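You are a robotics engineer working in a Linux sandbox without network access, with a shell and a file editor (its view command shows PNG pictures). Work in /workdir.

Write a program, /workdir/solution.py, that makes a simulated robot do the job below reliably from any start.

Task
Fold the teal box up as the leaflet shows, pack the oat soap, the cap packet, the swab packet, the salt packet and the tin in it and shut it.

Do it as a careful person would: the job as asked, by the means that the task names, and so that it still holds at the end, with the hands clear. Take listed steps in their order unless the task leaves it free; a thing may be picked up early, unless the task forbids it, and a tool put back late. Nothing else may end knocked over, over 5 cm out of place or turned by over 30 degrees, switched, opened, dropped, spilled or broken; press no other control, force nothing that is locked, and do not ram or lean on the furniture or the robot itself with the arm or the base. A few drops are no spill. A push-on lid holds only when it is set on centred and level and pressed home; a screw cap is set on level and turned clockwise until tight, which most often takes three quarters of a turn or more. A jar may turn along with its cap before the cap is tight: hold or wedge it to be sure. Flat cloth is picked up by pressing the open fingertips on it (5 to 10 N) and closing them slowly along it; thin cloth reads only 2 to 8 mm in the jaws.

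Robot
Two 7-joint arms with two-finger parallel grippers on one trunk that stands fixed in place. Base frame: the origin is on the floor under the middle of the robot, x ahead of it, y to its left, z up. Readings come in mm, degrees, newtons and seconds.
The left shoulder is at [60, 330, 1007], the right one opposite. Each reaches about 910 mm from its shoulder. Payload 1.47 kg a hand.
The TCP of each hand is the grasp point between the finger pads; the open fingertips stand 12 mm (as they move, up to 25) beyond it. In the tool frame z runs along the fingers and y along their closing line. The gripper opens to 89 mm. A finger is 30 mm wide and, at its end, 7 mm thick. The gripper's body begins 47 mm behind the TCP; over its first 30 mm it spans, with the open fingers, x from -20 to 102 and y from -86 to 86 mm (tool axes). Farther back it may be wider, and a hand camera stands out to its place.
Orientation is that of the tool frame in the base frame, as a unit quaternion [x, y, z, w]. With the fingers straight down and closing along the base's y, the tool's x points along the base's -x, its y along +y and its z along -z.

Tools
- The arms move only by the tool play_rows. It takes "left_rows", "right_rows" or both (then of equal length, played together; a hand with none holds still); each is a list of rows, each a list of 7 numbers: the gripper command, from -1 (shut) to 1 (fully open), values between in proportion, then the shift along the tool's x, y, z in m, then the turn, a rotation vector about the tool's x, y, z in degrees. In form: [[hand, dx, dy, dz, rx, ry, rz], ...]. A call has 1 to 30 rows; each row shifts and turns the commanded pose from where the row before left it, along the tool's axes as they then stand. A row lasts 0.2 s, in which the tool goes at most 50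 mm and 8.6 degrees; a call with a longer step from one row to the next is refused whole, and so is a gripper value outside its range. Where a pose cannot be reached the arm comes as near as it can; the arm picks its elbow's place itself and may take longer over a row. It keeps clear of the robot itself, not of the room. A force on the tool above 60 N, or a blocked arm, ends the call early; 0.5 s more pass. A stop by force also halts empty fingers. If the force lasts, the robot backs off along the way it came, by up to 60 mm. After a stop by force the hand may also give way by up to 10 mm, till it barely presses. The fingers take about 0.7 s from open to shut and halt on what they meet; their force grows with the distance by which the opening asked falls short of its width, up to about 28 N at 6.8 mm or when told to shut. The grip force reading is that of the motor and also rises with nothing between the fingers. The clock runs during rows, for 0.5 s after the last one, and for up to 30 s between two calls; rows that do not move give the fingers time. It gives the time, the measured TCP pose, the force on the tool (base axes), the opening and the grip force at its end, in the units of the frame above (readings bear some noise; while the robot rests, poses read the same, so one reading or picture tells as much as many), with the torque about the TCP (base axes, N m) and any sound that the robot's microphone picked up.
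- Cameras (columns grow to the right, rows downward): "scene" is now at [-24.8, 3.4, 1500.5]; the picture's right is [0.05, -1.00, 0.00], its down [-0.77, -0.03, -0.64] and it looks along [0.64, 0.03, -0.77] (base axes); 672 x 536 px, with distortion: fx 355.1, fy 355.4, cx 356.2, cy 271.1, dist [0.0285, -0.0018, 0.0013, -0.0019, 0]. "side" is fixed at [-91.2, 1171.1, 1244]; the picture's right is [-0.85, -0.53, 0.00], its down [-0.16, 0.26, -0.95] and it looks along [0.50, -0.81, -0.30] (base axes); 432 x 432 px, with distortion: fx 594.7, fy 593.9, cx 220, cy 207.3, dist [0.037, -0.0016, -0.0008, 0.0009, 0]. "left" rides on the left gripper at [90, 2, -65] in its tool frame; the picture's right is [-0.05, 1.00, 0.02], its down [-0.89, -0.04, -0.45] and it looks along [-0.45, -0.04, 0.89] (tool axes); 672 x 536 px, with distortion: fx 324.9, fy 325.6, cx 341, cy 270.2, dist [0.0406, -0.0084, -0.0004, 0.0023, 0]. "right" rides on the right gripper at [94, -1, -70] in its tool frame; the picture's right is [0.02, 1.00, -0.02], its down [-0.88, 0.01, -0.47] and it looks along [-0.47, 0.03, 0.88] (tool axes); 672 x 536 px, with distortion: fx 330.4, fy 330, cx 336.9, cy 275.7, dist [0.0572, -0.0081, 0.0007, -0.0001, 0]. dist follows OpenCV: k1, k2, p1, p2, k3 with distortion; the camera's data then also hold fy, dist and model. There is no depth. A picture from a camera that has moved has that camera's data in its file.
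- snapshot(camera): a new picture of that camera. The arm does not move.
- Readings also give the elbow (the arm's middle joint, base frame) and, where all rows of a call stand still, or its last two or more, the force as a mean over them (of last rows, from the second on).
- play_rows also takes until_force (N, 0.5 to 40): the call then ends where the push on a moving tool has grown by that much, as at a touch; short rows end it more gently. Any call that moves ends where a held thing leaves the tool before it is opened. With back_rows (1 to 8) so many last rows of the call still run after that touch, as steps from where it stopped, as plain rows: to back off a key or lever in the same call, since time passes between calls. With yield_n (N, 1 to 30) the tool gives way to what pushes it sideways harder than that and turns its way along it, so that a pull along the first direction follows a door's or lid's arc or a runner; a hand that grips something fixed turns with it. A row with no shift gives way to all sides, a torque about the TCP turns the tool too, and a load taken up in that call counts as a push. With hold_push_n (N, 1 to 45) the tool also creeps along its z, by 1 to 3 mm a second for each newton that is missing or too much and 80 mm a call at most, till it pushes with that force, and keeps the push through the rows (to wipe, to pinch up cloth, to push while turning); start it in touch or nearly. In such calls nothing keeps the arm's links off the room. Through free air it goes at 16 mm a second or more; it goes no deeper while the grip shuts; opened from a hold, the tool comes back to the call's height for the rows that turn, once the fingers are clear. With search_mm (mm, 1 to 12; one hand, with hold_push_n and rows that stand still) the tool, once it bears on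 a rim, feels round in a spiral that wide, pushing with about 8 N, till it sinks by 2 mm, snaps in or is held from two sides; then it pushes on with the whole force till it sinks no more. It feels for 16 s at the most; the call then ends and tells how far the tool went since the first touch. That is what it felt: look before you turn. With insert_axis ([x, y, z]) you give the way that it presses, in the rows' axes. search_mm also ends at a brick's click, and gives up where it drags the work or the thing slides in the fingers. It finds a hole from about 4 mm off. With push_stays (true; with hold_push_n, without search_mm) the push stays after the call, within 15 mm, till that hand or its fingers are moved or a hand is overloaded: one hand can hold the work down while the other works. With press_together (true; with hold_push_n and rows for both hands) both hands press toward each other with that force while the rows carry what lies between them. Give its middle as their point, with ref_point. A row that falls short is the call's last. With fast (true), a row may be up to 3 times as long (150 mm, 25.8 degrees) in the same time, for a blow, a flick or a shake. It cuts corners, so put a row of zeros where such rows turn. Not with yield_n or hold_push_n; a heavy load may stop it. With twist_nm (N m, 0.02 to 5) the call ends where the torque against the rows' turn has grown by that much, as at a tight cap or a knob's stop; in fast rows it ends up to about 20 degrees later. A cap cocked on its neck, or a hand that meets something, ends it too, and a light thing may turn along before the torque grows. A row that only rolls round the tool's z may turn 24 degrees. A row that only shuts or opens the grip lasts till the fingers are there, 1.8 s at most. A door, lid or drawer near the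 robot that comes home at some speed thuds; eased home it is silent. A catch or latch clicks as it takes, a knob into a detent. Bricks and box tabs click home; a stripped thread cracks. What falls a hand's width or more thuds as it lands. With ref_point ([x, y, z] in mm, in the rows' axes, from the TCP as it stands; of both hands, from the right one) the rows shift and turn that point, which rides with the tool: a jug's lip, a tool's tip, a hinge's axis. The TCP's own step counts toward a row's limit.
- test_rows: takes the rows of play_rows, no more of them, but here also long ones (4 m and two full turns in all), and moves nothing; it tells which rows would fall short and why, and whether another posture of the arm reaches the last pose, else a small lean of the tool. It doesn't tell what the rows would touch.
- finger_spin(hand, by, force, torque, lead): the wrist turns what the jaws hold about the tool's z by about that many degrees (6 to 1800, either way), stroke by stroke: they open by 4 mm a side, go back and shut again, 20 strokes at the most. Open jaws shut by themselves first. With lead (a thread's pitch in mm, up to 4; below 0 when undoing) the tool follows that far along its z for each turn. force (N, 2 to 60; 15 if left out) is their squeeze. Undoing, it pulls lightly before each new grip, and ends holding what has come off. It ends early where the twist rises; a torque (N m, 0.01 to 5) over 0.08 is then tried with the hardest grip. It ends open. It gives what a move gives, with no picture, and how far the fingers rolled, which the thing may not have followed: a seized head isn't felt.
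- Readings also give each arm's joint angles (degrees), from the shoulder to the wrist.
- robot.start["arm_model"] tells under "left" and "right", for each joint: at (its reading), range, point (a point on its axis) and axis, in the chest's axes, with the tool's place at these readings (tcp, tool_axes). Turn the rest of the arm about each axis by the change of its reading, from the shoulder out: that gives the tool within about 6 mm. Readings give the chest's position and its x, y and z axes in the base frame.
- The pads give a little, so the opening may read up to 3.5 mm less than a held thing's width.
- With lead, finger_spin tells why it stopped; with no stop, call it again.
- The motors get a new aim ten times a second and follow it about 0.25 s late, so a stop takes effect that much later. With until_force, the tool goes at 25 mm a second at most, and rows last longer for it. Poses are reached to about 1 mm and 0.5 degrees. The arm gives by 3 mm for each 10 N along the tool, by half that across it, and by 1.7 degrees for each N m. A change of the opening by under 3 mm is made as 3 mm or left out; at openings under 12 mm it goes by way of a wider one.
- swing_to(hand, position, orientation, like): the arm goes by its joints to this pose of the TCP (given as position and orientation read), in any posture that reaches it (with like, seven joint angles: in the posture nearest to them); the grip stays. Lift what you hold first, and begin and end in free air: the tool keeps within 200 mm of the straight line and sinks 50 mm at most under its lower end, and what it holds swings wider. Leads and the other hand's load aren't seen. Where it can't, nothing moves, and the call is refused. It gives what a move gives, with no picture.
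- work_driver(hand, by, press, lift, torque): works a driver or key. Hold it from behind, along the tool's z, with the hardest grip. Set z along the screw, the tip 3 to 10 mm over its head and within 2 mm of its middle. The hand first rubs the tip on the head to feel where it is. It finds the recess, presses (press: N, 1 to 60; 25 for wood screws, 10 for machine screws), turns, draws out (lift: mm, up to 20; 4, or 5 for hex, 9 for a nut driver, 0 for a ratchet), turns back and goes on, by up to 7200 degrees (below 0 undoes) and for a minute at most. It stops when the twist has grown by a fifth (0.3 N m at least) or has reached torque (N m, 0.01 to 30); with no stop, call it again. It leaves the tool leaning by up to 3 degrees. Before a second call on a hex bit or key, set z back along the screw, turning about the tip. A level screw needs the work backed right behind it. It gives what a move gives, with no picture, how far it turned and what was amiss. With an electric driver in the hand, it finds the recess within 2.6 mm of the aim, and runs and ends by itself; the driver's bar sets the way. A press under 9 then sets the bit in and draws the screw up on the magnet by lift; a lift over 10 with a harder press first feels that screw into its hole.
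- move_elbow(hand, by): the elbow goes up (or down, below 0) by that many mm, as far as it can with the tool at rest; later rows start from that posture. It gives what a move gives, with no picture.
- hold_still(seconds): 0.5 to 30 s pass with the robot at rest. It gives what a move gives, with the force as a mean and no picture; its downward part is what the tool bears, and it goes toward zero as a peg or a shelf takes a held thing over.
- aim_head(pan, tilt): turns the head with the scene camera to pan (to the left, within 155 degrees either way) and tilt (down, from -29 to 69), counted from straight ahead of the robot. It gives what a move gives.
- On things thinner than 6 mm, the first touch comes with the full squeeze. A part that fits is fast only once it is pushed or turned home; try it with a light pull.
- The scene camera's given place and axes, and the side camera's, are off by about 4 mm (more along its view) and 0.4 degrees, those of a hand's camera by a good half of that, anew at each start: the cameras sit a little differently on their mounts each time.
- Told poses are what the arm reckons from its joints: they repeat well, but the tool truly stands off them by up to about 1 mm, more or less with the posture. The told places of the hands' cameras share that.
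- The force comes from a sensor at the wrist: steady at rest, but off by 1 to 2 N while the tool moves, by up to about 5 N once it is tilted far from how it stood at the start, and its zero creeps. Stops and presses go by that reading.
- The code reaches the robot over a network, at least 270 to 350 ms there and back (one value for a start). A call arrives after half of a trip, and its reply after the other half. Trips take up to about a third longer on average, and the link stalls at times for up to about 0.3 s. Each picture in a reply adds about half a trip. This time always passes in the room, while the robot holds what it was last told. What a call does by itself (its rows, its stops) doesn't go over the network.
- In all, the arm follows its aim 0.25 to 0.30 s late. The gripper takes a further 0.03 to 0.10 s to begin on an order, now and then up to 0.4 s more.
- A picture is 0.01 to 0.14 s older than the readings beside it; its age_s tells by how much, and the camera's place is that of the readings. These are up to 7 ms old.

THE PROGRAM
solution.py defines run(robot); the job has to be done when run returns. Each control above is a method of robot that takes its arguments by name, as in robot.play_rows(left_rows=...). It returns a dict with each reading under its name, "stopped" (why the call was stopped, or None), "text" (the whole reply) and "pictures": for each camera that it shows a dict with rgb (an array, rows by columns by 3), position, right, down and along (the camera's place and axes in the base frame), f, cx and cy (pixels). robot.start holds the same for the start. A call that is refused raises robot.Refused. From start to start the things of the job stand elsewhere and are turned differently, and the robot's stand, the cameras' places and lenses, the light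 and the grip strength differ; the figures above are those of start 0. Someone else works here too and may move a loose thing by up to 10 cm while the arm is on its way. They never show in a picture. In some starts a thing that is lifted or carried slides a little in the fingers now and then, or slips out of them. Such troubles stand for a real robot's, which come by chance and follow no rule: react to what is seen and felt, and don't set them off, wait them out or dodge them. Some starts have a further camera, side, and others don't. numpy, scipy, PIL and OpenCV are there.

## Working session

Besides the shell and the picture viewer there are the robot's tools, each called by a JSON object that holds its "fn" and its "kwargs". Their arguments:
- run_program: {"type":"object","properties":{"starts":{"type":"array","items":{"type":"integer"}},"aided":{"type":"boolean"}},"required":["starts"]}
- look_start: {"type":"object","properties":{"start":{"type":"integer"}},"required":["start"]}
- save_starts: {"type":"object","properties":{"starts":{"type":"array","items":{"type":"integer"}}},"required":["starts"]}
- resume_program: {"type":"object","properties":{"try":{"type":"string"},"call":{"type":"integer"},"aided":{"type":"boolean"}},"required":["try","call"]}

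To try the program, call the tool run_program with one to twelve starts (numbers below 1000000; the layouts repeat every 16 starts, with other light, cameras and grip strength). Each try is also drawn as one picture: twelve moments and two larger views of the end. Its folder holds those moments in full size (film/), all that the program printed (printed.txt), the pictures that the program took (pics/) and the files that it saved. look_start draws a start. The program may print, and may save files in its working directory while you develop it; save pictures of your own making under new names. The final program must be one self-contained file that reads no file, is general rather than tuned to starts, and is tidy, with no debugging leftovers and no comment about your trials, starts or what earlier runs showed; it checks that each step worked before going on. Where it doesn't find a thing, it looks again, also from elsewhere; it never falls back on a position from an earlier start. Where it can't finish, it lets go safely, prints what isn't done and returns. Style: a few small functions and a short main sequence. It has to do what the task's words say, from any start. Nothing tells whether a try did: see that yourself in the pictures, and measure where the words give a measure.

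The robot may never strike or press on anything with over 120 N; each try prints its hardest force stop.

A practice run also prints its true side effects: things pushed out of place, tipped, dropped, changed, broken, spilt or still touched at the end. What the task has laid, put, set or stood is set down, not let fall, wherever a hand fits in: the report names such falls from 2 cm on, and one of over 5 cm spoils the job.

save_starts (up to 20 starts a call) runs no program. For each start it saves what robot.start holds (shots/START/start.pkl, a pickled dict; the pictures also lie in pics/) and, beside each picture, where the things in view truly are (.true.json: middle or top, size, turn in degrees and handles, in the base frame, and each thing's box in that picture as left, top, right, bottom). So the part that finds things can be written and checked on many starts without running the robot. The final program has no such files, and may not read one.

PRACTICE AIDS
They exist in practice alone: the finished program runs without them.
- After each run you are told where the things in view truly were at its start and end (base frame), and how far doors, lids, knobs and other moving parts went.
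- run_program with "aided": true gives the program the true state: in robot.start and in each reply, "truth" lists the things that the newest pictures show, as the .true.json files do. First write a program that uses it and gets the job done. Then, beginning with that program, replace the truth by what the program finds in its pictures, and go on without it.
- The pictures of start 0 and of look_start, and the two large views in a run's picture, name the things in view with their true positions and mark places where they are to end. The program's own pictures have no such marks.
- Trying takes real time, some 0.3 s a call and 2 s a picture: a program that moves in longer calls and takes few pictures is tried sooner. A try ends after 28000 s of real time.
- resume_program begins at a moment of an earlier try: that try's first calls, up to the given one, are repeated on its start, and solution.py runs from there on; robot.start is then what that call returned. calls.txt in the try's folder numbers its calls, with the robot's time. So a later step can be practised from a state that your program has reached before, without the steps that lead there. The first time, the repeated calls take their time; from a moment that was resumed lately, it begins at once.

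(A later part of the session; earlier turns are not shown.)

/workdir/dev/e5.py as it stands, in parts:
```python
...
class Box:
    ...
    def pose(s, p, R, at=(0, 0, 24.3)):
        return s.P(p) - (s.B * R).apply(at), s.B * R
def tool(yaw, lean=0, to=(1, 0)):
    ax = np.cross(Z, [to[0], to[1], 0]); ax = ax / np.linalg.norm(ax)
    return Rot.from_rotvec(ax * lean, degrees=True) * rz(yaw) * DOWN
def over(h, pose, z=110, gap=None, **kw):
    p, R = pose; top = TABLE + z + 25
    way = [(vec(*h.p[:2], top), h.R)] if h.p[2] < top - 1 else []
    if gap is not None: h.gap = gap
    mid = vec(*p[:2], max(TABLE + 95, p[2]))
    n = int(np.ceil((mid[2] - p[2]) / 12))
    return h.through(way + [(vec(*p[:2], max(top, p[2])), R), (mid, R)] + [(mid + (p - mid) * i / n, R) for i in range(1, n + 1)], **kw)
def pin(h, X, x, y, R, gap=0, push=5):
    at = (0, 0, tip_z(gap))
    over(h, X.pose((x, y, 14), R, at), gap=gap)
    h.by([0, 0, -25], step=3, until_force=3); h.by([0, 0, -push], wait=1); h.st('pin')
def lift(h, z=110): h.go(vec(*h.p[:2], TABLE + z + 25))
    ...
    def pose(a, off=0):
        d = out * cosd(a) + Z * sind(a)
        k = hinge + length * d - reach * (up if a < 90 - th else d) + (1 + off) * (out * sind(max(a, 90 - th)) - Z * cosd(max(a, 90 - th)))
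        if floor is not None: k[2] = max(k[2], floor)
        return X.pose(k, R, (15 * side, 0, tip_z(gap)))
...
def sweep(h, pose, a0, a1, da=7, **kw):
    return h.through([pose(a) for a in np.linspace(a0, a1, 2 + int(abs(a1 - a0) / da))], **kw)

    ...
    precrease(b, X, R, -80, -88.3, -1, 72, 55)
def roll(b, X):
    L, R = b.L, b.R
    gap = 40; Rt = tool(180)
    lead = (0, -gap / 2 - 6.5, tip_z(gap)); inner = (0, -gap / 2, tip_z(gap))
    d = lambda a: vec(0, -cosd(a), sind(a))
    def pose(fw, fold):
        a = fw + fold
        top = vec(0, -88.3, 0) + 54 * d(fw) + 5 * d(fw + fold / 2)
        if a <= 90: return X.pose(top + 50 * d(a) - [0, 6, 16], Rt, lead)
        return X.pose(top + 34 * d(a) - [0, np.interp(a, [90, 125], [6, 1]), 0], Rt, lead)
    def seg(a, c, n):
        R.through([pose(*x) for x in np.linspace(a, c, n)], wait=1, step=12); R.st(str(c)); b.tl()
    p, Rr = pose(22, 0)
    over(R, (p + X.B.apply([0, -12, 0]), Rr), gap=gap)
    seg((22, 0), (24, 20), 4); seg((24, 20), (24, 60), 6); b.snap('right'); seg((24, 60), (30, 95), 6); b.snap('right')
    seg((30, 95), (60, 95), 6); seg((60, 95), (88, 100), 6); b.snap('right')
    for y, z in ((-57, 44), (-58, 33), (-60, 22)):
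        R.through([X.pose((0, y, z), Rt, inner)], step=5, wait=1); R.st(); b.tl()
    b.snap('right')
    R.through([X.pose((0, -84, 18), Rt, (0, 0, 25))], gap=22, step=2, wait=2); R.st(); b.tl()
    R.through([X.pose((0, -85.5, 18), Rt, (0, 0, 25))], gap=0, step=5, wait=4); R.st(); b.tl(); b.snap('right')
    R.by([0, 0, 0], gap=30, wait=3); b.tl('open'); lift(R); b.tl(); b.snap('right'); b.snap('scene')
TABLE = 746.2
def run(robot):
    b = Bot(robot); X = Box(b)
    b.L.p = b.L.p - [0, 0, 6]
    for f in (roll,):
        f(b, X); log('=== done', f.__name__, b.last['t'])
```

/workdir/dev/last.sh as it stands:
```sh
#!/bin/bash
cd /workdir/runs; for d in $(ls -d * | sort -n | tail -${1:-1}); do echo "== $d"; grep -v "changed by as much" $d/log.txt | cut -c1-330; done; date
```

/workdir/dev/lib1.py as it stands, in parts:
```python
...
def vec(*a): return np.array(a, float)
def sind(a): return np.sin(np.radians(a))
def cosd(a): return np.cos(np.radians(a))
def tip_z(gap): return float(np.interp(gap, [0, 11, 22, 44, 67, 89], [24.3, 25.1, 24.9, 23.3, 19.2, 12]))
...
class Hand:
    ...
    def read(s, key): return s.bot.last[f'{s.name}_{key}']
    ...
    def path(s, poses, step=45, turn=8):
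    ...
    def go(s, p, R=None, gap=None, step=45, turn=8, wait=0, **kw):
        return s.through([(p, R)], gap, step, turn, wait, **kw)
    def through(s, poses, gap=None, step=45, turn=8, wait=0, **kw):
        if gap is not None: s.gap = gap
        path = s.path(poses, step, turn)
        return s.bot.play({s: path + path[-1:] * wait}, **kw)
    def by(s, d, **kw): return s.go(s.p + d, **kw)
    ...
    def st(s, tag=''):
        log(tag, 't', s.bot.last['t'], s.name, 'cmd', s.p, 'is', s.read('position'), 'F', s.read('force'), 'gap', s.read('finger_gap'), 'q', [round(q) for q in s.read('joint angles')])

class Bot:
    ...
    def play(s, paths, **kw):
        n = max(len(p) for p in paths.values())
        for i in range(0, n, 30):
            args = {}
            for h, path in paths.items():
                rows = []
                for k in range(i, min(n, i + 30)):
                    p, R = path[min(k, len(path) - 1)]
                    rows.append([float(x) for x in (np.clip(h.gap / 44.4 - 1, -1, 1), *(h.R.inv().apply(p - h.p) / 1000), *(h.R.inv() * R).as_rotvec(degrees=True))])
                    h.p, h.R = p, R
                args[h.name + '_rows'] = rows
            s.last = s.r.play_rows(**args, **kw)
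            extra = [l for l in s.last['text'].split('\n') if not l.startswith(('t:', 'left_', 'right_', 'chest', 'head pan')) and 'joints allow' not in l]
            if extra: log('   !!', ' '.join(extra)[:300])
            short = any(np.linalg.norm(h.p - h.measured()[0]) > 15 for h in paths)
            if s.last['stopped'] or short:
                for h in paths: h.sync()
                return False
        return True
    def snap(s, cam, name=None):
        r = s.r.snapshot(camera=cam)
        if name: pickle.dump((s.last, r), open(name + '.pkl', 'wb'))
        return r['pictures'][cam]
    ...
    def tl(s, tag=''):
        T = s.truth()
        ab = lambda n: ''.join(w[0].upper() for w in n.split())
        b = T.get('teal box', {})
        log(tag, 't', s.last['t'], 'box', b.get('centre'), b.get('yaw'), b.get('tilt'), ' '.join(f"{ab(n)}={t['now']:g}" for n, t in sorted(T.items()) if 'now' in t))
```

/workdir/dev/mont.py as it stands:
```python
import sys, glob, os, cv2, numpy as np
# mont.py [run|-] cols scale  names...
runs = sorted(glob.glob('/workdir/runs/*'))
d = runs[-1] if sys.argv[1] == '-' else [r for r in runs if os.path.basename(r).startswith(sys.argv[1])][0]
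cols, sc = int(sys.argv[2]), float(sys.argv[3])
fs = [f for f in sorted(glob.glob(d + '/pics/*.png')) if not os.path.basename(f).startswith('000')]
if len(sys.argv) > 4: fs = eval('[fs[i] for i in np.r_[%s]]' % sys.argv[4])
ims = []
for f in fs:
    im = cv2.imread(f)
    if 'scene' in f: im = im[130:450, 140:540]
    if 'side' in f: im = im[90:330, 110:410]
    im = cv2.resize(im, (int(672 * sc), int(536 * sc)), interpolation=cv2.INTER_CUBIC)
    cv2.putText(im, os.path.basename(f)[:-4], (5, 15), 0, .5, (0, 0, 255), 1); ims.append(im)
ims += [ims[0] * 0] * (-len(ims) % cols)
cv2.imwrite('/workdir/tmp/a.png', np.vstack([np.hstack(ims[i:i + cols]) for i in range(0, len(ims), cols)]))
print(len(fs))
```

```bash
cd /workdir; dev/last.sh; python3 dev/mont.py - 4 0.6
```

```text
== 011_start12
(24, 20) t 207.7 right cmd [ 393.7 -149.7  814.1] is [394.3, -151.3, 814.2] F [0.1, -3.6, 2.0] gap 39.6 q [57, -1, -30, 147, 0, 34, 24]
 t 207.7 box [379.0, 59.0, 747.0] 4.0 0 BW=2.8 FW=29.3 IW=5.1 LBE=89.5 LS=76.3 RBE=88.9 RFE=84.4 RS=76.8 WT=5.3
(24, 60) t 210.0 right cmd [ 391.4 -117.9  830.3] is [391.4, -117.8, 830.5] F [-0.1, -1.2, 0.5] gap 39.6 q [59, -1, -27, 143, 0, 38, 29]
 t 210.0 box [379.0, 59.0, 747.0] 4.0 0 BW=2.8 FW=46.4 IW=11.8 LBE=89.5 LFE=85.3 LS=76.3 RBE=88.9 RS=76.8 WT=14.3
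(30, 95) t 212.7 right cmd [389.1 -83.8 830.3] is [389.9, -83.3, 831.1] F [0.3, -1.0, 2.8] gap 39.6 q [61, 2, -24, 140, 2, 38, 32]
 t 212.7 box [379.0, 59.0, 747.0] 4.0 0 BW=2.8 FW=65.1 IW=15.2 LBE=89.5 LFE=85.3 LS=76.3 RBE=88.9 RFE=84.4 RS=76.8
(60, 95) t 215.5 right cmd [386.7 -50.2 836.5] is [387.3, -50.1, 836.1] F [0.1, -1.5, -0.2] gap 39.6 q [62, 5, -22, 135, 3, 41, 35]
 t 215.5 box [379.0, 59.0, 747.0] 4.0 0 BW=2.8 FW=95.2 IW=6.5 LBE=89.5 LFE=110.4 LS=75.9 RBE=88.9 RFE=110.8 WT=10.8
(88, 100) t 217.8 right cmd [384.6 -20.1 823.2] is [385.2, -19.2, 824.5] F [-0.7, -1.1, 2.5] gap 40.0 q [68, 10, -25, 132, 7, 40, 35]
 t 217.8 box [379.0, 59.0, 747.0] 4.0 0 BW=2.8 FW=120 IW=7.3 LBE=89.5 LFE=151.2 LS=66.1 RBE=88.9 RFE=151.2 WT=12.1
 t 219.8 right cmd [384.4 -16.8 814.6] is [385.5, -16.5, 816.0] F [0.9, -0.6, 2.9] gap 40.0 q [68, 12, -24, 132, 8, 38, 34]
 t 219.8 box [379.0, 59.0, 747.0] 4.0 0 BW=2.8 FW=127.9 IW=4.1 LBE=89.5 LFE=157.4 LS=62.2 RBE=88.9 RFE=157.5 WT=8.7
 t 221.4 right cmd [384.4 -17.8 803.6] is [385.8, -17.6, 805.2] F [0.9, -0.5, 3.9] gap 40.0 q [68, 13, -24, 132, 9, 36, 33]
 t 221.4 box [379.0, 59.0, 747.0] 4.0 0 BW=2.8 FW=135.1 IW=4.2 LBE=89.5 LFE=155.2 LS=49.6 RBE=88.9 RFE=155.2 WT=7.5
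 t 223.1 right cmd [384.6 -19.8 792.6] is [385.7, -20.1, 793.5] F [-0.5, -1.2, 5.1] gap 40.4 q [67, 14, -23, 132, 10, 35, 32]
 t 223.1 box [379.0, 59.0, 747.0] 4.0 0 BW=2.8 FW=142.5 IW=4.2 LBE=89.5 LFE=158.1 LS=43.2 RBE=88.9 RFE=158.2 WT=6.7
 t 225.4 right cmd [384.9 -23.8 790. ] is [386.0, -23.3, 790.7] F [0.2, -1.0, 3.5] gap 22.0 q [67, 14, -23, 133, 10, 34, 32]
 t 225.4 box [379.0, 59.0, 747.0] 4.0 0 BW=2.8 FW=139.3 IW=4.2 LBE=89.5 LFE=153.4 LS=40.9 RBE=88.9 RFE=153.4 WT=6.7
 t 227.3 right cmd [385.  -25.3 790. ] is [385.8, -25.8, 789.9] F [0.2, -1.7, 0.8] gap 0.0 q [66, 14, -23, 134, 10, 34, 32]
 t 227.3 box [379.0, 59.0, 747.0] 4.0 0 BW=2.8 FW=120.8 IW=3.9 LBE=89.5 LFE=133.8 LS=49.4 RBE=88.9 RFE=134 WT=6.4
open t 229.9 box [379.0, 60.0, 747.0] 4.0 0 BW=2.8 FW=133.5 IW=3.9 LBE=89.5 LFE=152.9 LS=49.3 RBE=88.9 RFE=152.9 WT=6.4
 t 231.3 box [379.0, 60.0, 747.0] 4.0 0 BW=2.7 FW=82.5 IW=3.9 LBE=89.5 LFE=93.4 LS=59.8 RBE=88.9 RFE=93.6 WT=6.5
=== done roll 231.3
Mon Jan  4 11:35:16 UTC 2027
7
```

View /workdir/tmp/a.png

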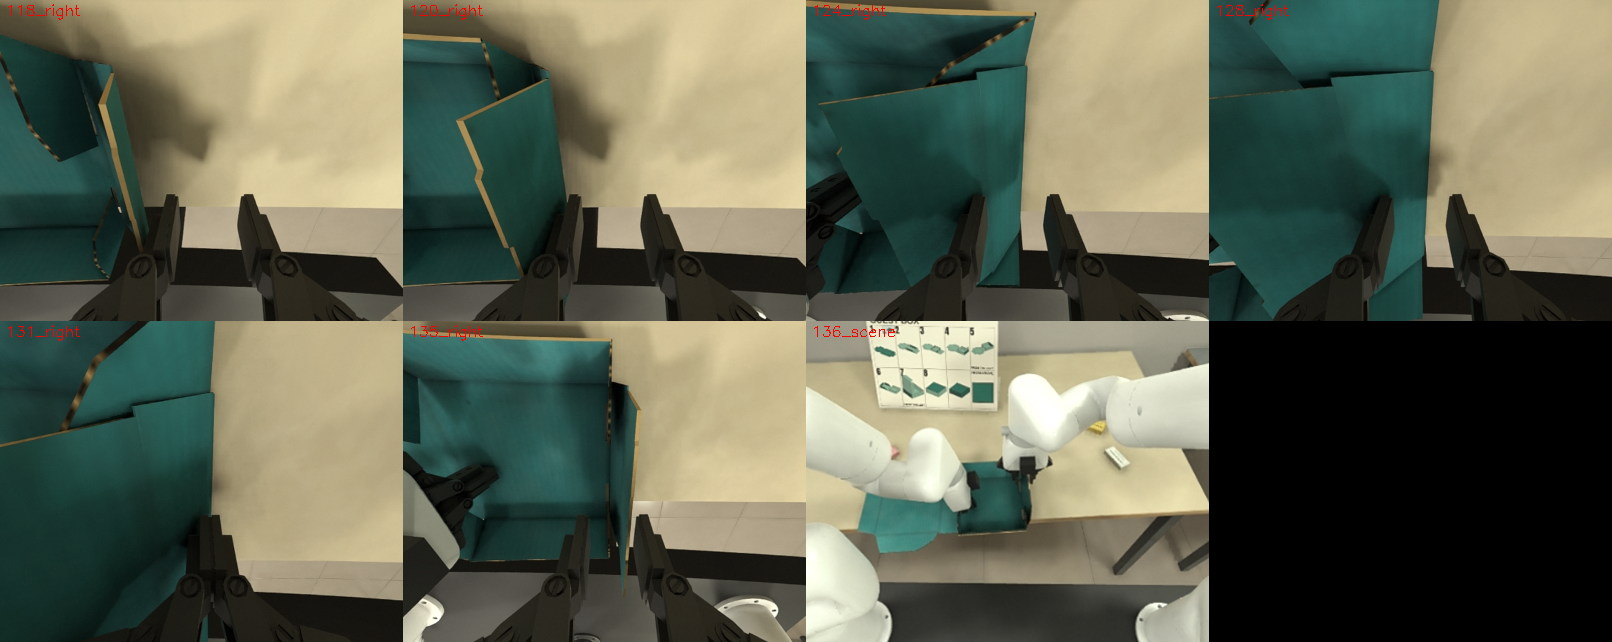

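```bash
cd /workdir; python3 - <<'E'
s=open('dev/e5.py').read()
s=s.replace('''        if a <= 90: return X.pose(top + 50 * d(a) - [0, 6, 16], Rt, lead)
        return X.pose(top + 34 * d(a) - [0, np.interp(a, [90, 125], [6, 1]), 0], Rt, lead)
''','''        lean = np.interp(a, [90, 140], [22, 0]); Rl = tool(180, lean, (0, 1))
        up, n = d(90 + lean), d(180 + lean)
        if a <= 90 + lean: return X.pose(top + 50 * d(a) - 16 * up - 6 * n, Rl, lead)
        return X.pose(top + 34 * d(a) - np.interp(a - lean, [90, 125], [6, 1]) * n, Rl, lead)
''')
open('dev/e5.py','w').write(s)
E
cat dev/lib1.py dev/e5.py > solution.py
```

```text
(no output)
```

{"fn": "resume_program", "kwargs": {"try": "010_start12", "call": 83, "aided": true}}

```text
start 12: the program ran to its end; ended at 234 s after 20 calls; force stops 0; side effects: guest box is still touched; picture: runs/012_start12/film.png
truly, at the start (base frame, mm): teal box middle [436.0, -2.0, 747.0], turned 2.0 degrees; oat soap middle [665.0, -271.0, 756.0], turned 60.0 degrees; teal box inside top [436.0, -1.0, 748.0], turned 2.0 degrees; cap packet middle [547.0, 392.0, 755.0], turned 48.0 degrees; swab packet middle [532.0, -316.0, 755.0], turned 29.0 degrees; salt packet middle [751.0, -38.0, 755.0], turned 144.0 degrees; tin middle [474.0, 375.0, 755.0], turned 161.0 degrees; teal box inner wall middle [440.0, -175.0, 747.0], turned to -0.0 degrees (shut 90.0, open 0.0); teal box right front ear middle [549.0, -113.0, 747.0], turned to -0.0 degrees (shut 90.0, open 0.0); teal box wall top middle [440.0, -146.0, 747.0], turned to -0.0 degrees (shut 90.0, open 0.0); teal box front wall middle [439.0, -116.0, 747.0], turned to -0.0 degrees (shut 90.0, open 0.0); teal box lid middle [430.0,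 222.0, 747.0], turned to 0.0 degrees (shut 90.0, open 0.0); teal box back wall middle [433.0, 112.0, 747.0], turned to -0.0 degrees (shut 90.0, open 0.0); teal box left lid wing middle [328.0, 224.0, 747.0], turned to 0.0 degrees (shut 90.0, open 0.0); teal box right lid wing middle [531.0, 229.0, 747.0], turned to 0.0 degrees (shut 90.0, open 0.0); teal box right side middle [546.0, 1.0, 747.0], turned to -0.0 degrees (shut 90.0, open 0.0)
truly, at the end (base frame, mm): teal box middle [379.0, 60.0, 747.0], turned 4.0 degrees; oat soap middle [665.0, -271.0, 756.0], turned 60.0 degrees; teal box inside top [379.0, 61.0, 748.0], turned 4.0 degrees; cap packet middle [547.0, 392.0, 755.0], turned 48.0 degrees; swab packet middle [532.0, -316.0, 755.0], turned 29.0 degrees; salt packet middle [751.0, -38.0, 755.0], turned 144.0 degrees; tin middle [472.0, 402.0, 755.0], turned 151.0 degrees; teal box left back ear middle [311.0, 140.0, 779.0], turned to 89.4 degrees (shut 90.0, open 0.0); teal box back wall middle [370.0, 173.0, 748.0], turned to 2.1 degrees (shut 90.0, open 0.0); teal box inner wall middle [388.0, -58.0, 819.0], turned to 8.0 degrees (shut 90.0, open 0.0); teal box right back ear middle [433.0, 149.0, 779.0], turned to 88.9 degrees (shut 90.0, open 0.0); teal box wall top middle [388.0, -62.0, 791.0], turned to 41.1 degrees (shut 90.0, open 0.0); teal box left side middle [289.0, 53.0, 773.0], turned to 76.6 degrees (shut 90.0, open 0.0); teal box front wall middle [387.0, -45.0, 767.0], turned to 49.9 degrees (shut 90.0, open 0.0); teal box right front ear middle [446.0, -23.0, 779.0], turned to 84.9 degrees (shut 90.0, open 0.0); teal box right side middle [468.0, 66.0, 773.0], turned to 77.2 degrees (shut 90.0, open 0.0)
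truly, parts that move: teal box inner wall turns from 90 (shut) to 0 (open) degrees: -0 at the start, -0 to 20.1 on the way, 8 at the end; teal box right front ear turns from 90 (shut) to 0 (open) degrees: -0 at the start, -0 to 113.7 on the way, 84.9 at the end; teal box wall top turns from 90 (shut) to 0 (open) degrees: -0 at the start, -0 to 73.3 on the way, 41.1 at the end; teal box front wall turns from 90 (shut) to 0 (open) degrees: -0 at the start, -0 to 93.9 on the way, 49.9 at the end; teal box lid turns from 90 (shut) to 0 (open) degrees: 0 at the start, 0 to 0 on the way, 0 at the end; teal box back wall turns from 90 (shut) to 0 (open) degrees: -0 at the start, -0 to 2.9 on the way, 2.1 at the end; teal box left lid wing turns from 90 (shut) to 0 (open) degrees: 0 at the start, 0 to 0 on the way, 0 at the end; teal box right lid wing turns from 90 (shut) to 0 (open) degrees: 0 at the start, 0 to 0 on the way, 0 at the end
```

```bash
cd /workdir; dev/last.sh; python3 dev/mont.py - 4 0.6
```

```text
== 012_start12
(24, 20) t 207.5 right cmd [ 393.3 -144.5  825.7] is [394.0, -145.7, 825.5] F [-0.2, -3.6, 2.1] gap 39.6 q [44, 6, -6, 135, -22, 54, 49]
 t 207.5 box [379.0, 59.0, 747.0] 4.0 0 BW=2.8 FW=29.2 IW=5.5 LBE=89.5 LS=76.3 RBE=88.9 RFE=84.4 RS=76.8 WT=5.8
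(24, 60) t 209.8 right cmd [ 391.1 -112.7  841.9] is [391.9, -112.7, 842.1] F [-0.8, -1.9, 2.3] gap 39.6 q [46, 7, -4, 130, -20, 58, 50]
 t 209.8 box [379.0, 59.0, 747.0] 4.0 0 BW=2.8 FW=24.3 IW=20 LBE=89.5 LS=76.3 RBE=88.9 RFE=84.4 RS=76.8 WT=40.1
(30, 95) t 212.5 right cmd [388.9 -81.8 833.4] is [389.2, -81.8, 833.6] F [0.0, -1.7, 2.1] gap 39.6 q [43, 4, -3, 135, -7, 45, 41]
 t 212.5 box [379.0, 59.0, 747.0] 4.0 0 BW=2.8 FW=47.8 IW=17.8 LBE=89.5 LFE=85.3 LS=76.3 RBE=88.9 RFE=84.4 WT=55
(60, 95) t 215.3 right cmd [386.7 -50.2 836.5] is [387.3, -50.0, 836.7] F [-0.2, -1.0, 2.3] gap 40.0 q [42, 4, -2, 135, 0, 40, 36]
 t 215.3 box [379.0, 59.0, 747.0] 4.0 0 BW=2.8 FW=79 IW=13.6 LBE=89.5 LFE=86.9 LS=76.1 RBE=88.9 RFE=86.7 WT=49.7
(88, 100) t 217.6 right cmd [384.6 -20.1 823.2] is [385.5, -18.4, 825.1] F [-0.6, 0.6, 5.3] gap 42.0 q [44, 9, 0, 132, 0, 39, 40]
 t 217.6 box [379.0, 59.0, 747.0] 4.0 0 BW=2.8 FW=93.9 IW=15.1 LBE=89.5 LFE=113 LS=79.2 RBE=88.9 RFE=113 WT=53
 t 220.2 right cmd [384.4 -16.8 814.6] is [385.3, -14.3, 817.7] F [-1.3, 1.7, 6.3] gap 43.2 q [44, 10, 0, 132, 0, 38, 40]
 t 220.2 box [379.0, 59.0, 747.0] 4.0 0 BW=2.8 FW=92 IW=18.7 LBE=89.5 LFE=113.9 LS=81.9 RBE=88.9 RFE=113.7 WT=59.9
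 t 222.4 right cmd [384.4 -17.8 803.6] is [386.1, -16.9, 805.3] F [1.1, 0.7, 4.5] gap 43.6 q [44, 12, 0, 132, 0, 36, 40]
 t 222.4 box [379.0, 59.0, 747.0] 4.0 0 BW=2.8 FW=87.4 IW=17.1 LBE=89.5 LFE=107 LS=83.1 RBE=88.9 RFE=106.6 WT=67
 t 224.6 right cmd [384.6 -19.8 792.6] is [385.9, -18.2, 795.6] F [0.7, 0.9, 5.9] gap 43.6 q [44, 13, 0, 133, 0, 34, 40]
 t 224.6 box [379.0, 59.0, 747.0] 4.0 0 BW=2.8 FW=85 IW=17.5 LBE=89.5 LFE=103.7 LS=83.2 RBE=88.9 RFE=103.2 WT=68.7
 t 226.9 right cmd [384.9 -23.8 790. ] is [386.3, -20.9, 795.2] F [-1.1, 0.3, 10.6] gap 33.6 q [44, 13, 0, 133, 0, 34, 39]
 t 226.9 box [379.0, 59.0, 747.0] 4.0 0 BW=2.8 FW=87.8 IW=20.1 LBE=89.5 LFE=105.7 LS=86.4 RBE=88.9 RFE=105.2 WT=71.4
 t 228.8 right cmd [385.  -25.3 790. ] is [386.6, -22.0, 794.7] F [-1.1, 0.5, 10.6] gap 33.6 q [44, 13, 0, 133, 0, 34, 39]
 t 228.8 box [379.0, 59.0, 747.0] 4.0 0 BW=2.8 FW=86.6 IW=19.9 LBE=89.5 LFE=104.1 LS=86.7 RBE=88.9 RFE=103.7 WT=73.2
   !! stopped in row 3 (right hand): the held thing left the tool; the commanded pose is now the measured one
open t 231.3 box [379.0, 59.0, 747.0] 4.0 0 BW=2.8 FW=89.6 IW=12.6 LBE=89.5 LFE=104.3 LS=85.5 RBE=88.9 RFE=103.7 WT=71.3
 t 232.6 box [379.0, 60.0, 747.0] 4.0 0 BW=2.1 FW=49.9 IW=8 LBE=89.4 LFE=85.8 LS=76.6 RBE=88.9 RFE=85 WT=41.1
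=== done roll 232.6
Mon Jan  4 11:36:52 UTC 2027
7
```

View /workdir/tmp/a.png

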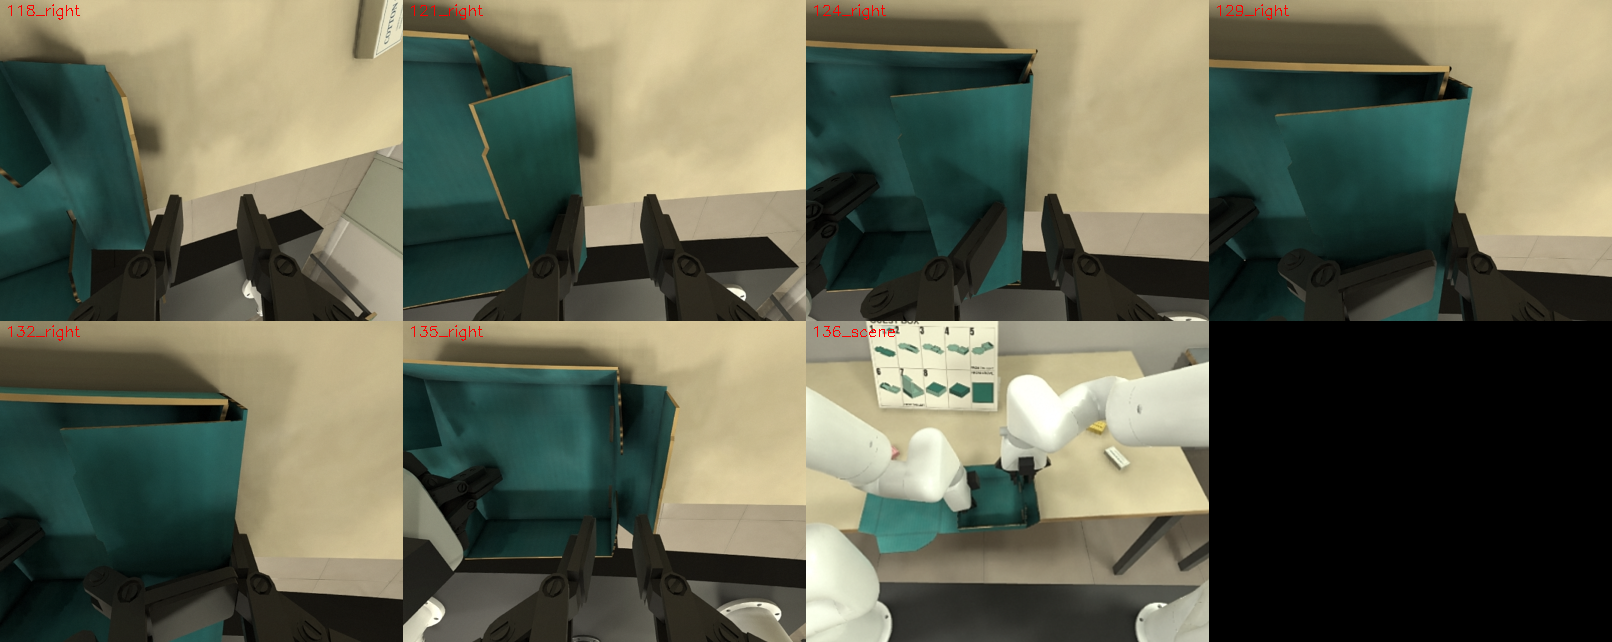

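```bash
cd /workdir
python3 - <<'E'
s=open('dev/lib1.py').read()
s=s.replace("p, R = path[min(k, len(path) - 1)]\n","p, R, h.gap = (*path[min(k, len(path) - 1)], h.gap)[:3]\n")
open('dev/lib1.py','w').write(s)
s=open('dev/e5.py').read()
i=s.index('def roll('); j=s.index('TABLE = 746.2')
s=s[:i]+'''d = lambda a: vec(0, -cosd(a), sind(a))
def ftop(fw, fold): return vec(0, -88.3, 0) + 54 * d(fw) + 5 * d(fw + min(90, fold * .7))
def crease(b, X):
    L, R = b.L, b.R
    lean = 35; Rl = tool(180, lean, (0, 1)); lead = (0, -6.5, tip_z(0))
    up, n = d(90 + lean), d(180 + lean)
    def pose(fw, fold):
        a = fw + fold; top = ftop(fw, fold)
        if a <= 90 + lean: return X.pose(top + 50 * d(a) - 14 * up - 6 * n, Rl, lead)
        return X.pose(top + 36 * d(a) - np.interp(a - lean, [90, 125], [6, 1]) * n, Rl, lead)
    def seg(a, c, n):
        R.through([pose(*x) for x in np.linspace(a, c, n)], wait=1, step=12); R.st(str(c)); b.tl()
    lift(L); pin(L, X, 0, 65, tool(270, 30, (0, 1)), 0, 6)
    p, Rr = pose(22, 0)
    over(R, (p + X.B.apply([0, -12, 0]), Rr), gap=0)
    seg((22, 0), (22, 20), 4); seg((22, 20), (22, 60), 6); b.snap('right'); seg((22, 60), (22, 100), 6); b.snap('side'); seg((22, 100), (22, 140), 6); b.snap('right')
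    seg((22, 140), (22, 50), 6); lift(R); b.tl('rest')
def roll(b, X):
    L, R = b.L, b.R
    gap = 70; Rl = tool(180, 40, (0, -1))
    pose = lambda fw: X.pose(vec(0, -88.3, 0) + 38 * d(fw) + d(fw - 90), Rl, (0, gap / 2, tip_z(gap)))
    over(R, X.pose((0, -150, 9), Rl, (0, gap / 2, tip_z(gap))), gap=gap); b.tl('over'); R.st(); b.snap('right')
    R.through([pose(15)], step=10)
    sweep(R, pose, 15, 50); R.st(); b.tl()
    sweep(R, pose, 50, 90); R.st(); b.tl(); b.snap('right')
    def pinch(fold):
        lean = np.interp(fold, [70, 180], [40, 0])
        B = ftop(90, fold) + 36 * d(90 + fold) + d(fold)
        gap = (B[1] + 89) / cosd(lean)
        return (*X.pose(B, tool(180, lean, (0, -1)), (0, -gap / 2, tip_z(gap))), gap)
    R.go(*pinch(70), step=5); R.st(); b.tl()
    for a, c in ((70, 100), (100, 130), (130, 160), (160, 180)):
        b.play({R: [pinch(f) for f in np.linspace(a, c, 5)]}); R.st(str(c)); b.tl(); b.snap('right')
    R.by([0, 0, 0], gap=30, wait=3); b.tl('open'); lift(R); b.tl(); b.snap('right'); b.snap('scene')
'''+s[j:].replace('(roll,)','(crease, roll)')
open('dev/e5.py','w').write(s)
E
cat dev/lib1.py dev/e5.py > solution.py
```

```text
(no output)
```

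{"fn": "resume_program", "kwargs": {"try": "010_start12", "call": 83, "aided": true}}

```text
start 12: the program ran to its end; ended at 255 s after 33 calls; force stops 0; side effects: guest box front is still touched; guest box roll is still touched; guest box inner is still touched; guest box back is still touched; picture: runs/013_start12/film.png
truly, at the start (base frame, mm): teal box middle [436.0, -2.0, 747.0], turned 2.0 degrees; oat soap middle [665.0, -271.0, 756.0], turned 60.0 degrees; teal box inside top [436.0, -1.0, 748.0], turned 2.0 degrees; cap packet middle [547.0, 392.0, 755.0], turned 48.0 degrees; swab packet middle [532.0, -316.0, 755.0], turned 29.0 degrees; salt packet middle [751.0, -38.0, 755.0], turned 144.0 degrees; tin middle [474.0, 375.0, 755.0], turned 161.0 degrees; teal box inner wall middle [440.0, -175.0, 747.0], turned to -0.0 degrees (shut 90.0, open 0.0); teal box right front ear middle [549.0, -113.0, 747.0], turned to -0.0 degrees (shut 90.0, open 0.0); teal box wall top middle [440.0, -146.0, 747.0], turned to -0.0 degrees (shut 90.0, open 0.0); teal box front wall middle [439.0, -116.0, 747.0], turned to -0.0 degrees (shut 90.0, open 0.0); teal box lid middle [430.0, 222.0, 747.0], turned to 0.0 degrees (shut 90.0, open 0.0); teal box back wall middle [433.0, 112.0, 747.0], turned to -0.0 degrees (shut 90.0, open 0.0); teal box left lid wing middle [328.0, 224.0, 747.0], turned to 0.0 degrees (shut 90.0, open 0.0); teal box right lid wing middle [531.0, 229.0, 747.0], turned to 0.0 degrees (shut 90.0, open 0.0); teal box right side middle [546.0, 1.0, 747.0], turned to -0.0 degrees (shut 90.0, open 0.0)
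truly, at the end (base frame, mm): teal box middle [379.0, 47.0, 787.0], turned 4.0 degrees; oat soap middle [665.0, -271.0, 756.0], turned 60.0 degrees; teal box inside top [379.0, 49.0, 787.0], turned 4.0 degrees; cap packet middle [547.0, 392.0, 755.0], turned 48.0 degrees; swab packet middle [532.0, -316.0, 755.0], turned 29.0 degrees; salt packet middle [751.0, -38.0, 755.0], turned 144.0 degrees; tin middle [472.0, 402.0, 755.0], turned 151.0 degrees; teal box inner wall middle [384.0, -19.0, 878.0], turned to 105.5 degrees (shut 90.0, open 0.0); teal box wall top middle [386.0, -44.0, 882.0], turned to 13.0 degrees (shut 90.0, open 0.0); teal box front wall middle [385.0, -37.0, 854.0], turned to 46.3 degrees (shut 90.0, open 0.0); teal box back wall middle [372.0, 151.0, 747.0], turned to 27.7 degrees (shut 90.0, open 0.0); teal box left back ear middle [319.0, 132.0, 771.0], turned to 89.0 degrees (shut 90.0, open 0.0); teal box right back ear middle [428.0, 139.0, 771.0], turned to 88.5 degrees (shut 90.0, open 0.0); teal box left front ear middle [329.0, -20.0, 851.0], turned to 87.2 degrees (shut 90.0, open 0.0); teal box right front ear middle [438.0, -13.0, 851.0], turned to 87.2 degrees (shut 90.0, open 0.0); teal box left side middle [295.0, 54.0, 811.0], turned to 89.6 degrees (shut 90.0, open 0.0)
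truly, parts that move: teal box inner wall turns from 90 (shut) to 0 (open) degrees: -0 at the start, -0 to 107.3 on the way, 105.5 at the end; teal box right front ear turns from 90 (shut) to 0 (open) degrees: -0 at the start, -0 to 105.7 on the way, 87.2 at the end; teal box wall top turns from 90 (shut) to 0 (open) degrees: -0 at the start, -0 to 117 on the way, 13 at the end; teal box front wall turns from 90 (shut) to 0 (open) degrees: -0 at the start, -0 to 86.5 on the way, 46.3 at the end; teal box lid turns from 90 (shut) to 0 (open) degrees: 0 at the start, 0 to 0 on the way, 0 at the end; teal box back wall turns from 90 (shut) to 0 (open) degrees: -0 at the start, -0 to 27.7 on the way, 27.7 at the end; teal box left lid wing turns from 90 (shut) to 0 (open) degrees: 0 at the start, 0 to 0 on the way, 0 at the end; teal box right lid wing turns from 90 (shut) to 0 (open) degrees: 0 at the start, 0 to 0 on the way, 0 at the end
```

```bash
cd /workdir; dev/last.sh; python3 dev/mont.py - 4 0.6
```

```text
== 013_start12
pin t 209.0 left cmd [368.9 139.  770.4] is [369.0, 139.0, 775.9] F [-4.8, 1.3, 17.0] gap 0.0 q [-11, 3, 36, 154, 72, 26, 52]
(22, 20) t 215.2 right cmd [ 391.8 -123.5  819.2] is [392.2, -126.7, 819.7] F [-0.6, -5.6, 3.1] gap 0.0 q [42, 16, 3, 124, -29, 68, 60]
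 t 215.2 box [379.0, 59.0, 747.0] 4.0 0 BW=2.6 FW=23.4 IW=9.1 LBE=89.5 LS=76.3 RBE=88.9 RFE=84.4 RS=76.8 WT=9.3
(22, 60) t 217.5 right cmd [389.6 -91.5 836.8] is [389.9, -91.8, 837.5] F [0.4, -1.7, 2.0] gap 0.0 q [44, 18, 5, 119, -27, 72, 60]
 t 217.5 box [379.0, 59.0, 747.0] 4.0 0 BW=2.6 FW=21.1 IW=23.1 LBE=89.5 LFE=85.3 LS=76.3 RBE=88.9 RFE=84.4 WT=40.6
(22, 100) t 220.3 right cmd [387.1 -55.7 830.2] is [387.6, -56.2, 830.5] F [-0.1, -0.5, 1.0] gap 0.0 q [46, 23, 6, 112, -26, 75, 62]
 t 220.3 box [379.0, 59.0, 747.0] 4.0 0 BW=2.6 FW=22.3 IW=22.3 LBE=89.5 LFE=85.3 LS=76.3 RBE=88.9 RFE=84.4 WT=77.9
(22, 140) t 223.1 right cmd [385.6 -34.2 807.2] is [385.5, -34.2, 807.3] F [0.2, -1.3, 1.5] gap 0.0 q [48, 28, 6, 109, -26, 74, 64]
 t 223.1 box [379.0, 59.0, 747.0] 4.0 0 BW=2.6 FW=25.3 IW=20.8 LBE=89.5 LFE=105.3 LS=75.9 RBE=88.9 RFE=105.6 WT=116.9
(22, 50) t 226.8 right cmd [ 390.2 -100.5  834.6] is [389.9, -100.2, 834.6] F [0.1, 0.0, -0.1] gap 0.0 q [44, 17, 5, 120, -27, 71, 60]
 t 226.8 box [380.0, 59.0, 747.0] 4.0 0 BW=2.6 FW=22.4 IW=9.7 LBE=89.5 LFE=85.7 LS=75.7 RBE=88.9 RFE=84.9 WT=61.9
rest t 228.1 box [380.0, 59.0, 747.0] 4.0 0 BW=2.6 FW=22.4 IW=9.7 LBE=89.5 LFE=85.7 LS=75.7 RBE=88.9 RS=76.2 WT=61.9
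=== done crease 228.1
over t 232.1 box [380.0, 59.0, 747.0] 4.0 0 BW=2.6 FW=22.4 IW=9.7 LBE=89.5 LFE=85.7 LS=75.7 RBE=88.9 RFE=84.9 WT=61.9
 t 232.1 right cmd [388.4 -74.6 792.5] is [388.5, -74.1, 792.5] F [0.1, 0.2, 0.2] gap 69.6 q [38, 8, -13, 145, 79, 39, -48]
 t 236.4 right cmd [385.9 -38.2 811.9] is [385.8, -38.2, 812.5] F [0.3, -1.5, -0.1] gap 70.0 q [41, 7, -10, 144, 78, 37, -41]
 t 236.4 box [380.0, 59.0, 748.0] 4.0 1 BW=2.6 FW=45.8 IW=9.7 LBE=89.5 LFE=85.7 LS=75.7 RBE=88.9 RFE=84.9 WT=61.8
 t 238.7 right cmd [384.2 -14.  821.5] is [384.5, -14.1, 821.3] F [0.2, -2.2, -0.1] gap 70.4 q [43, 7, -8, 142, 78, 35, -38]
 t 238.7 box [380.0, 59.0, 747.0] 4.0 0 BW=2.6 FW=86.5 IW=8.9 LBE=89.5 LFE=100 LS=75.7 RBE=88.9 RFE=99.6 WT=53.7
 t 240.6 right cmd [384.9 -24.2 818.7] is [385.6, -27.0, 817.7] F [-0.2, -6.9, 0.0] gap 62.4 q [42, 6, -9, 143, 77, 35, -38]
 t 240.6 box [381.0, 60.0, 747.0] 4.0 0 BW=2.6 FW=70.8 IW=15.7 LBE=89.5 LFE=89.6 LS=76.2 RBE=88.9 RFE=89 WT=67.7
100 t 242.6 right cmd [384.5 -19.4 805.9] is [385.4, -20.3, 814.6] F [-7.2, -8.8, 20.3] gap 60.0 q [46, 7, -8, 141, 60, 28, -19]
 t 242.6 box [381.0, 60.0, 747.0] 4.0 0 BW=2.6 FW=74.1 IW=24.4 LBE=89.5 LFE=99.7 LS=79.8 RBE=88.9 RFE=98.7 WT=67.6
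130 t 245.5 right cmd [384.5 -19.3 795.8] is [385.8, -18.1, 804.7] F [-4.6, -4.3, 18.5] gap 52.4 q [57, 9, -16, 140, 40, 26, 2]
 t 245.5 box [381.0, 61.0, 747.0] 4.0 0 BW=2.6 FW=72.4 IW=70.7 LBE=89.5 LFE=102.4 LS=91.5 RBE=88.9 RFE=100.6 WT=44.3
160 t 247.9 right cmd [384.8 -22.5 791.1] is [385.8, -15.1, 801.9] F [-3.8, 4.4, 14.7] gap 50.4 q [63, 11, -20, 137, 23, 28, 19]
 t 247.9 box [381.0, 60.0, 747.0] 4.0 0 BW=2.6 FW=76.1 IW=107.2 LBE=89.5 LFE=102.4 LS=91.5 RBE=88.9 RFE=100.7 WT=7.7
180 t 250.2 right cmd [385.  -25.4 789.8] is [386.6, -15.0, 799.5] F [-1.3, 10.0, 9.0] gap 51.2 q [66, 13, -23, 134, 13, 32, 30]
 t 250.2 box [381.0, 59.0, 747.0] 4.0 0 BW=2.6 FW=77.1 IW=107.3 LBE=89.5 LFE=102.4 LS=91.6 RBE=88.9 RFE=101.2 WT=7.6
open t 252.4 box [382.0, 59.0, 747.0] 4.0 0 BW=2.6 FW=77.7 IW=107.2 LBE=89.5 LFE=102.2 LS=91.5 RBE=88.9 RFE=101.3 WT=7.6
 t 253.9 box [379.0, 48.0, 787.0] 4.0 28 BW=27.5 FW=46.6 IW=105.4 LBE=89 LFE=87.2 LS=89.5 RBE=88.5 RFE=87.2 WT=13
=== done roll 253.9
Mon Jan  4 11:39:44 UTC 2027
11
```

View /workdir/tmp/a.png

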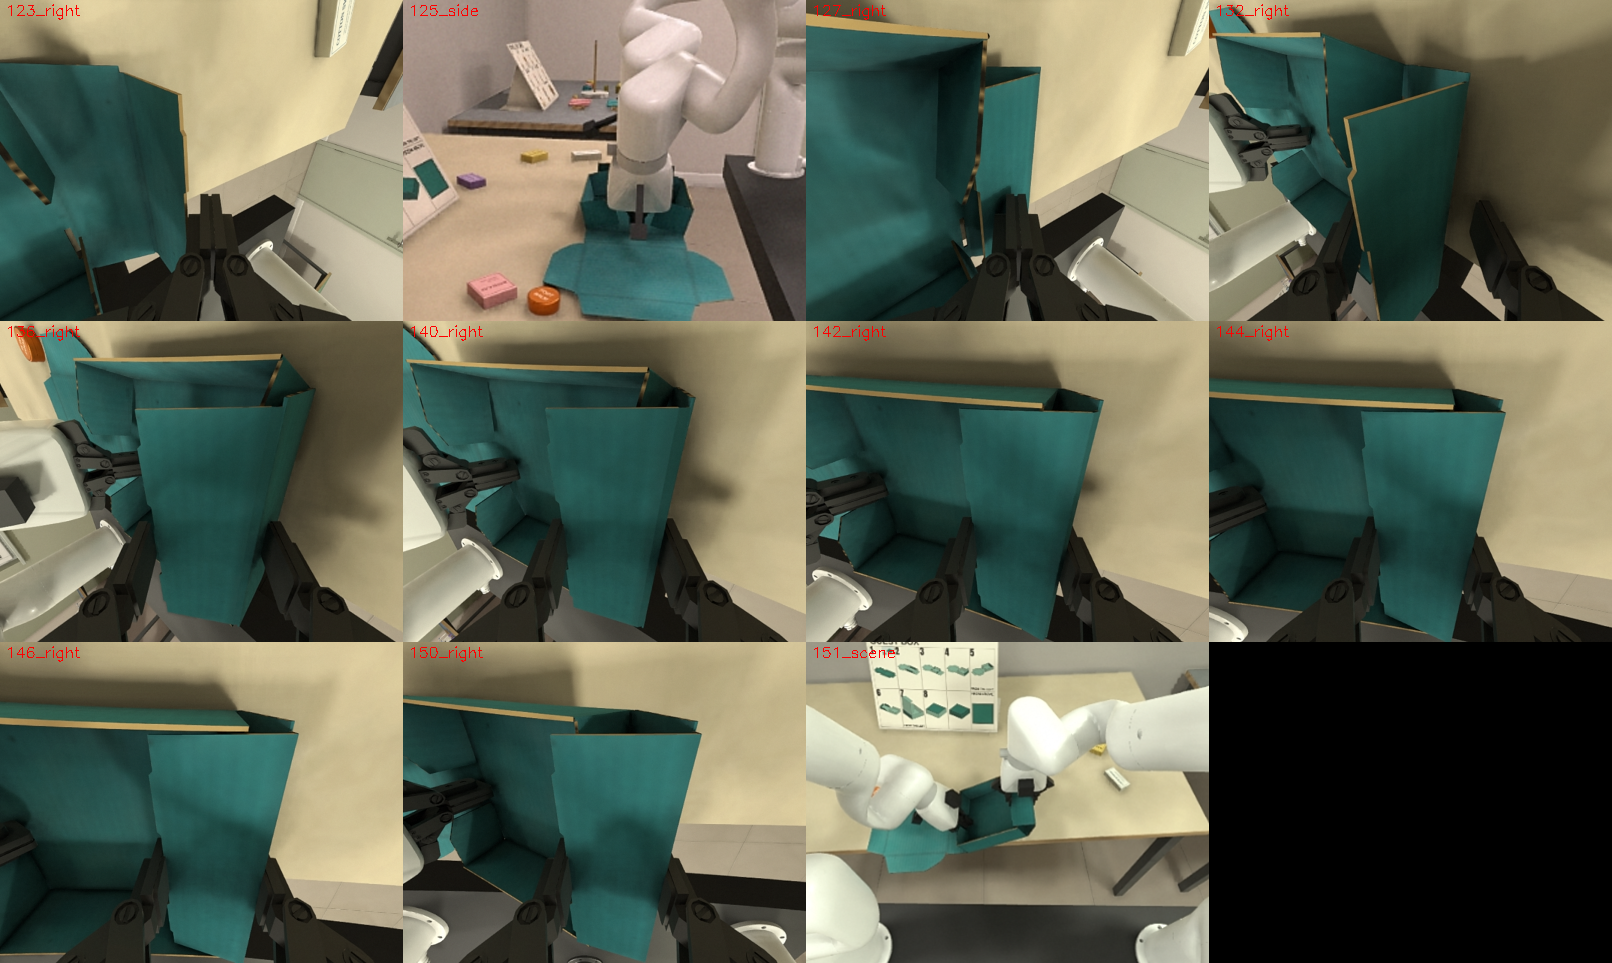

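```bash
cd /workdir; grep -n "228.1" runs/013_start12/calls.txt
python3 - <<'E'
s=open('dev/e5.py').read()
i=s.index('def roll('); j=s.index('TABLE = 746.2')
s=s[:i]+'''def roll(b, X):
    L, R = b.L, b.R
    def pinch(fw, fold):
        lean = np.interp(fold, [100, 180], [40, 0])
        B = ftop(fw, fold) + 33 * d(fw + fold) + d(fw + fold - 90)
        gap = (B[1] + 89 + 25 * cosd(fw)) / cosd(lean) if fw > 84 else 50
        return (*X.pose(B, tool(180, lean, (0, -1)), (0, -gap / 2, tip_z(gap))), gap)
    p, Rr, gap = pinch(22, 40)
    over(R, (p, Rr), gap=gap); b.tl('over'); R.st(); b.snap('right')
    way = [(22, 40), (22, 75), (55, 95), (85, 100), (85, 130), (86, 160), (90, 180)]
    for a, c in zip(way, way[1:]):
        b.play({R: [pinch(*f) for f in np.linspace(a, c, 6)]}); R.st(str(c)); b.tl(); b.snap('right')
    R.by([0, 0, 0], gap=30, wait=3); b.tl('open'); R.by([0, 0, 0], gap=70, wait=3); lift(R); b.tl(); b.snap('right')
'''+s[j:].replace('(crease, roll)','(roll,)')
open('dev/e5.py','w').write(s)
E
cat dev/lib1.py dev/e5.py > solution.py
```

```text
97:97 228.1 s play_rows
```

{"fn": "resume_program", "kwargs": {"try": "013_start12", "call": 97, "aided": true}}

```text
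start 12: the program ran to its end; ended at 255 s after 18 calls; force stops 1, the hardest at 69 N; side effects: guest box is still touched; picture: runs/014_start12/film.png
truly, at the start (base frame, mm): teal box middle [436.0, -2.0, 747.0], turned 2.0 degrees; oat soap middle [665.0, -271.0, 756.0], turned 60.0 degrees; teal box inside top [436.0, -1.0, 748.0], turned 2.0 degrees; cap packet middle [547.0, 392.0, 755.0], turned 48.0 degrees; swab packet middle [532.0, -316.0, 755.0], turned 29.0 degrees; salt packet middle [751.0, -38.0, 755.0], turned 144.0 degrees; tin middle [474.0, 375.0, 755.0], turned 161.0 degrees; teal box inner wall middle [440.0, -175.0, 747.0], turned to -0.0 degrees (shut 90.0, open 0.0); teal box right front ear middle [549.0, -113.0, 747.0], turned to -0.0 degrees (shut 90.0, open 0.0); teal box wall top middle [440.0, -146.0, 747.0], turned to -0.0 degrees (shut 90.0, open 0.0); teal box front wall middle [439.0, -116.0, 747.0], turned to -0.0 degrees (shut 90.0, open 0.0); teal box lid middle [430.0, 222.0, 747.0], turned to 0.0 degrees (shut 90.0, open 0.0); teal box back wall middle [433.0, 112.0, 747.0], turned to -0.0 degrees (shut 90.0, open 0.0); teal box left lid wing middle [328.0, 224.0, 747.0], turned to 0.0 degrees (shut 90.0, open 0.0); teal box right lid wing middle [531.0, 229.0, 747.0], turned to 0.0 degrees (shut 90.0, open 0.0); teal box right side middle [546.0, 1.0, 747.0], turned to -0.0 degrees (shut 90.0, open 0.0)
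truly, at the end (base frame, mm): teal box middle [384.0, 71.0, 747.0], turned 5.0 degrees; oat soap middle [665.0, -271.0, 756.0], turned 60.0 degrees; teal box inside top [384.0, 72.0, 748.0], turned 5.0 degrees; cap packet middle [547.0, 392.0, 755.0], turned 48.0 degrees; swab packet middle [532.0, -316.0, 755.0], turned 29.0 degrees; salt packet middle [751.0, -38.0, 755.0], turned 144.0 degrees; tin middle [472.0, 402.0, 755.0], turned 151.0 degrees; teal box back wall middle [375.0, 185.0, 748.0], turned to 2.2 degrees (shut 90.0, open 0.0); teal box left back ear middle [315.0, 151.0, 779.0], turned to 89.3 degrees (shut 90.0, open 0.0); teal box right back ear middle [438.0, 161.0, 779.0], turned to 88.8 degrees (shut 90.0, open 0.0); teal box inner wall middle [393.0, -39.0, 814.0], turned to 9.7 degrees (shut 90.0, open 0.0); teal box wall top middle [394.0, -52.0, 788.0], turned to 62.3 degrees (shut 90.0, open 0.0); teal box left side middle [295.0, 63.0, 773.0], turned to 76.6 degrees (shut 90.0, open 0.0); teal box front wall middle [393.0, -34.0, 766.0], turned to 46.5 degrees (shut 90.0, open 0.0); teal box left front ear middle [330.0, -21.0, 780.0], turned to 85.8 degrees (shut 90.0, open 0.0); teal box right side middle [473.0, 78.0, 773.0], turned to 77.2 degrees (shut 90.0, open 0.0)
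truly, parts that move: teal box inner wall turns from 90 (shut) to 0 (open) degrees: -0 at the start, -0 to 23.1 on the way, 9.7 at the end; teal box right front ear turns from 90 (shut) to 0 (open) degrees: -0 at the start, -0 to 136.7 on the way, 100.2 at the end; teal box wall top turns from 90 (shut) to 0 (open) degrees: -0 at the start, -0 to 117 on the way, 62.3 at the end; teal box front wall turns from 90 (shut) to 0 (open) degrees: -0 at the start, -0 to 84.6 on the way, 46.5 at the end; teal box lid turns from 90 (shut) to 0 (open) degrees: 0 at the start, 0 to 0 on the way, 0 at the end; teal box back wall turns from 90 (shut) to 0 (open) degrees: -0 at the start, -0 to 2.9 on the way, 2.2 at the end; teal box left lid wing turns from 90 (shut) to 0 (open) degrees: 0 at the start, 0 to 0 on the way, 0 at the end; teal box right lid wing turns from 90 (shut) to 0 (open) degrees: 0 at the start, 0 to 0 on the way, 0 at the end
```

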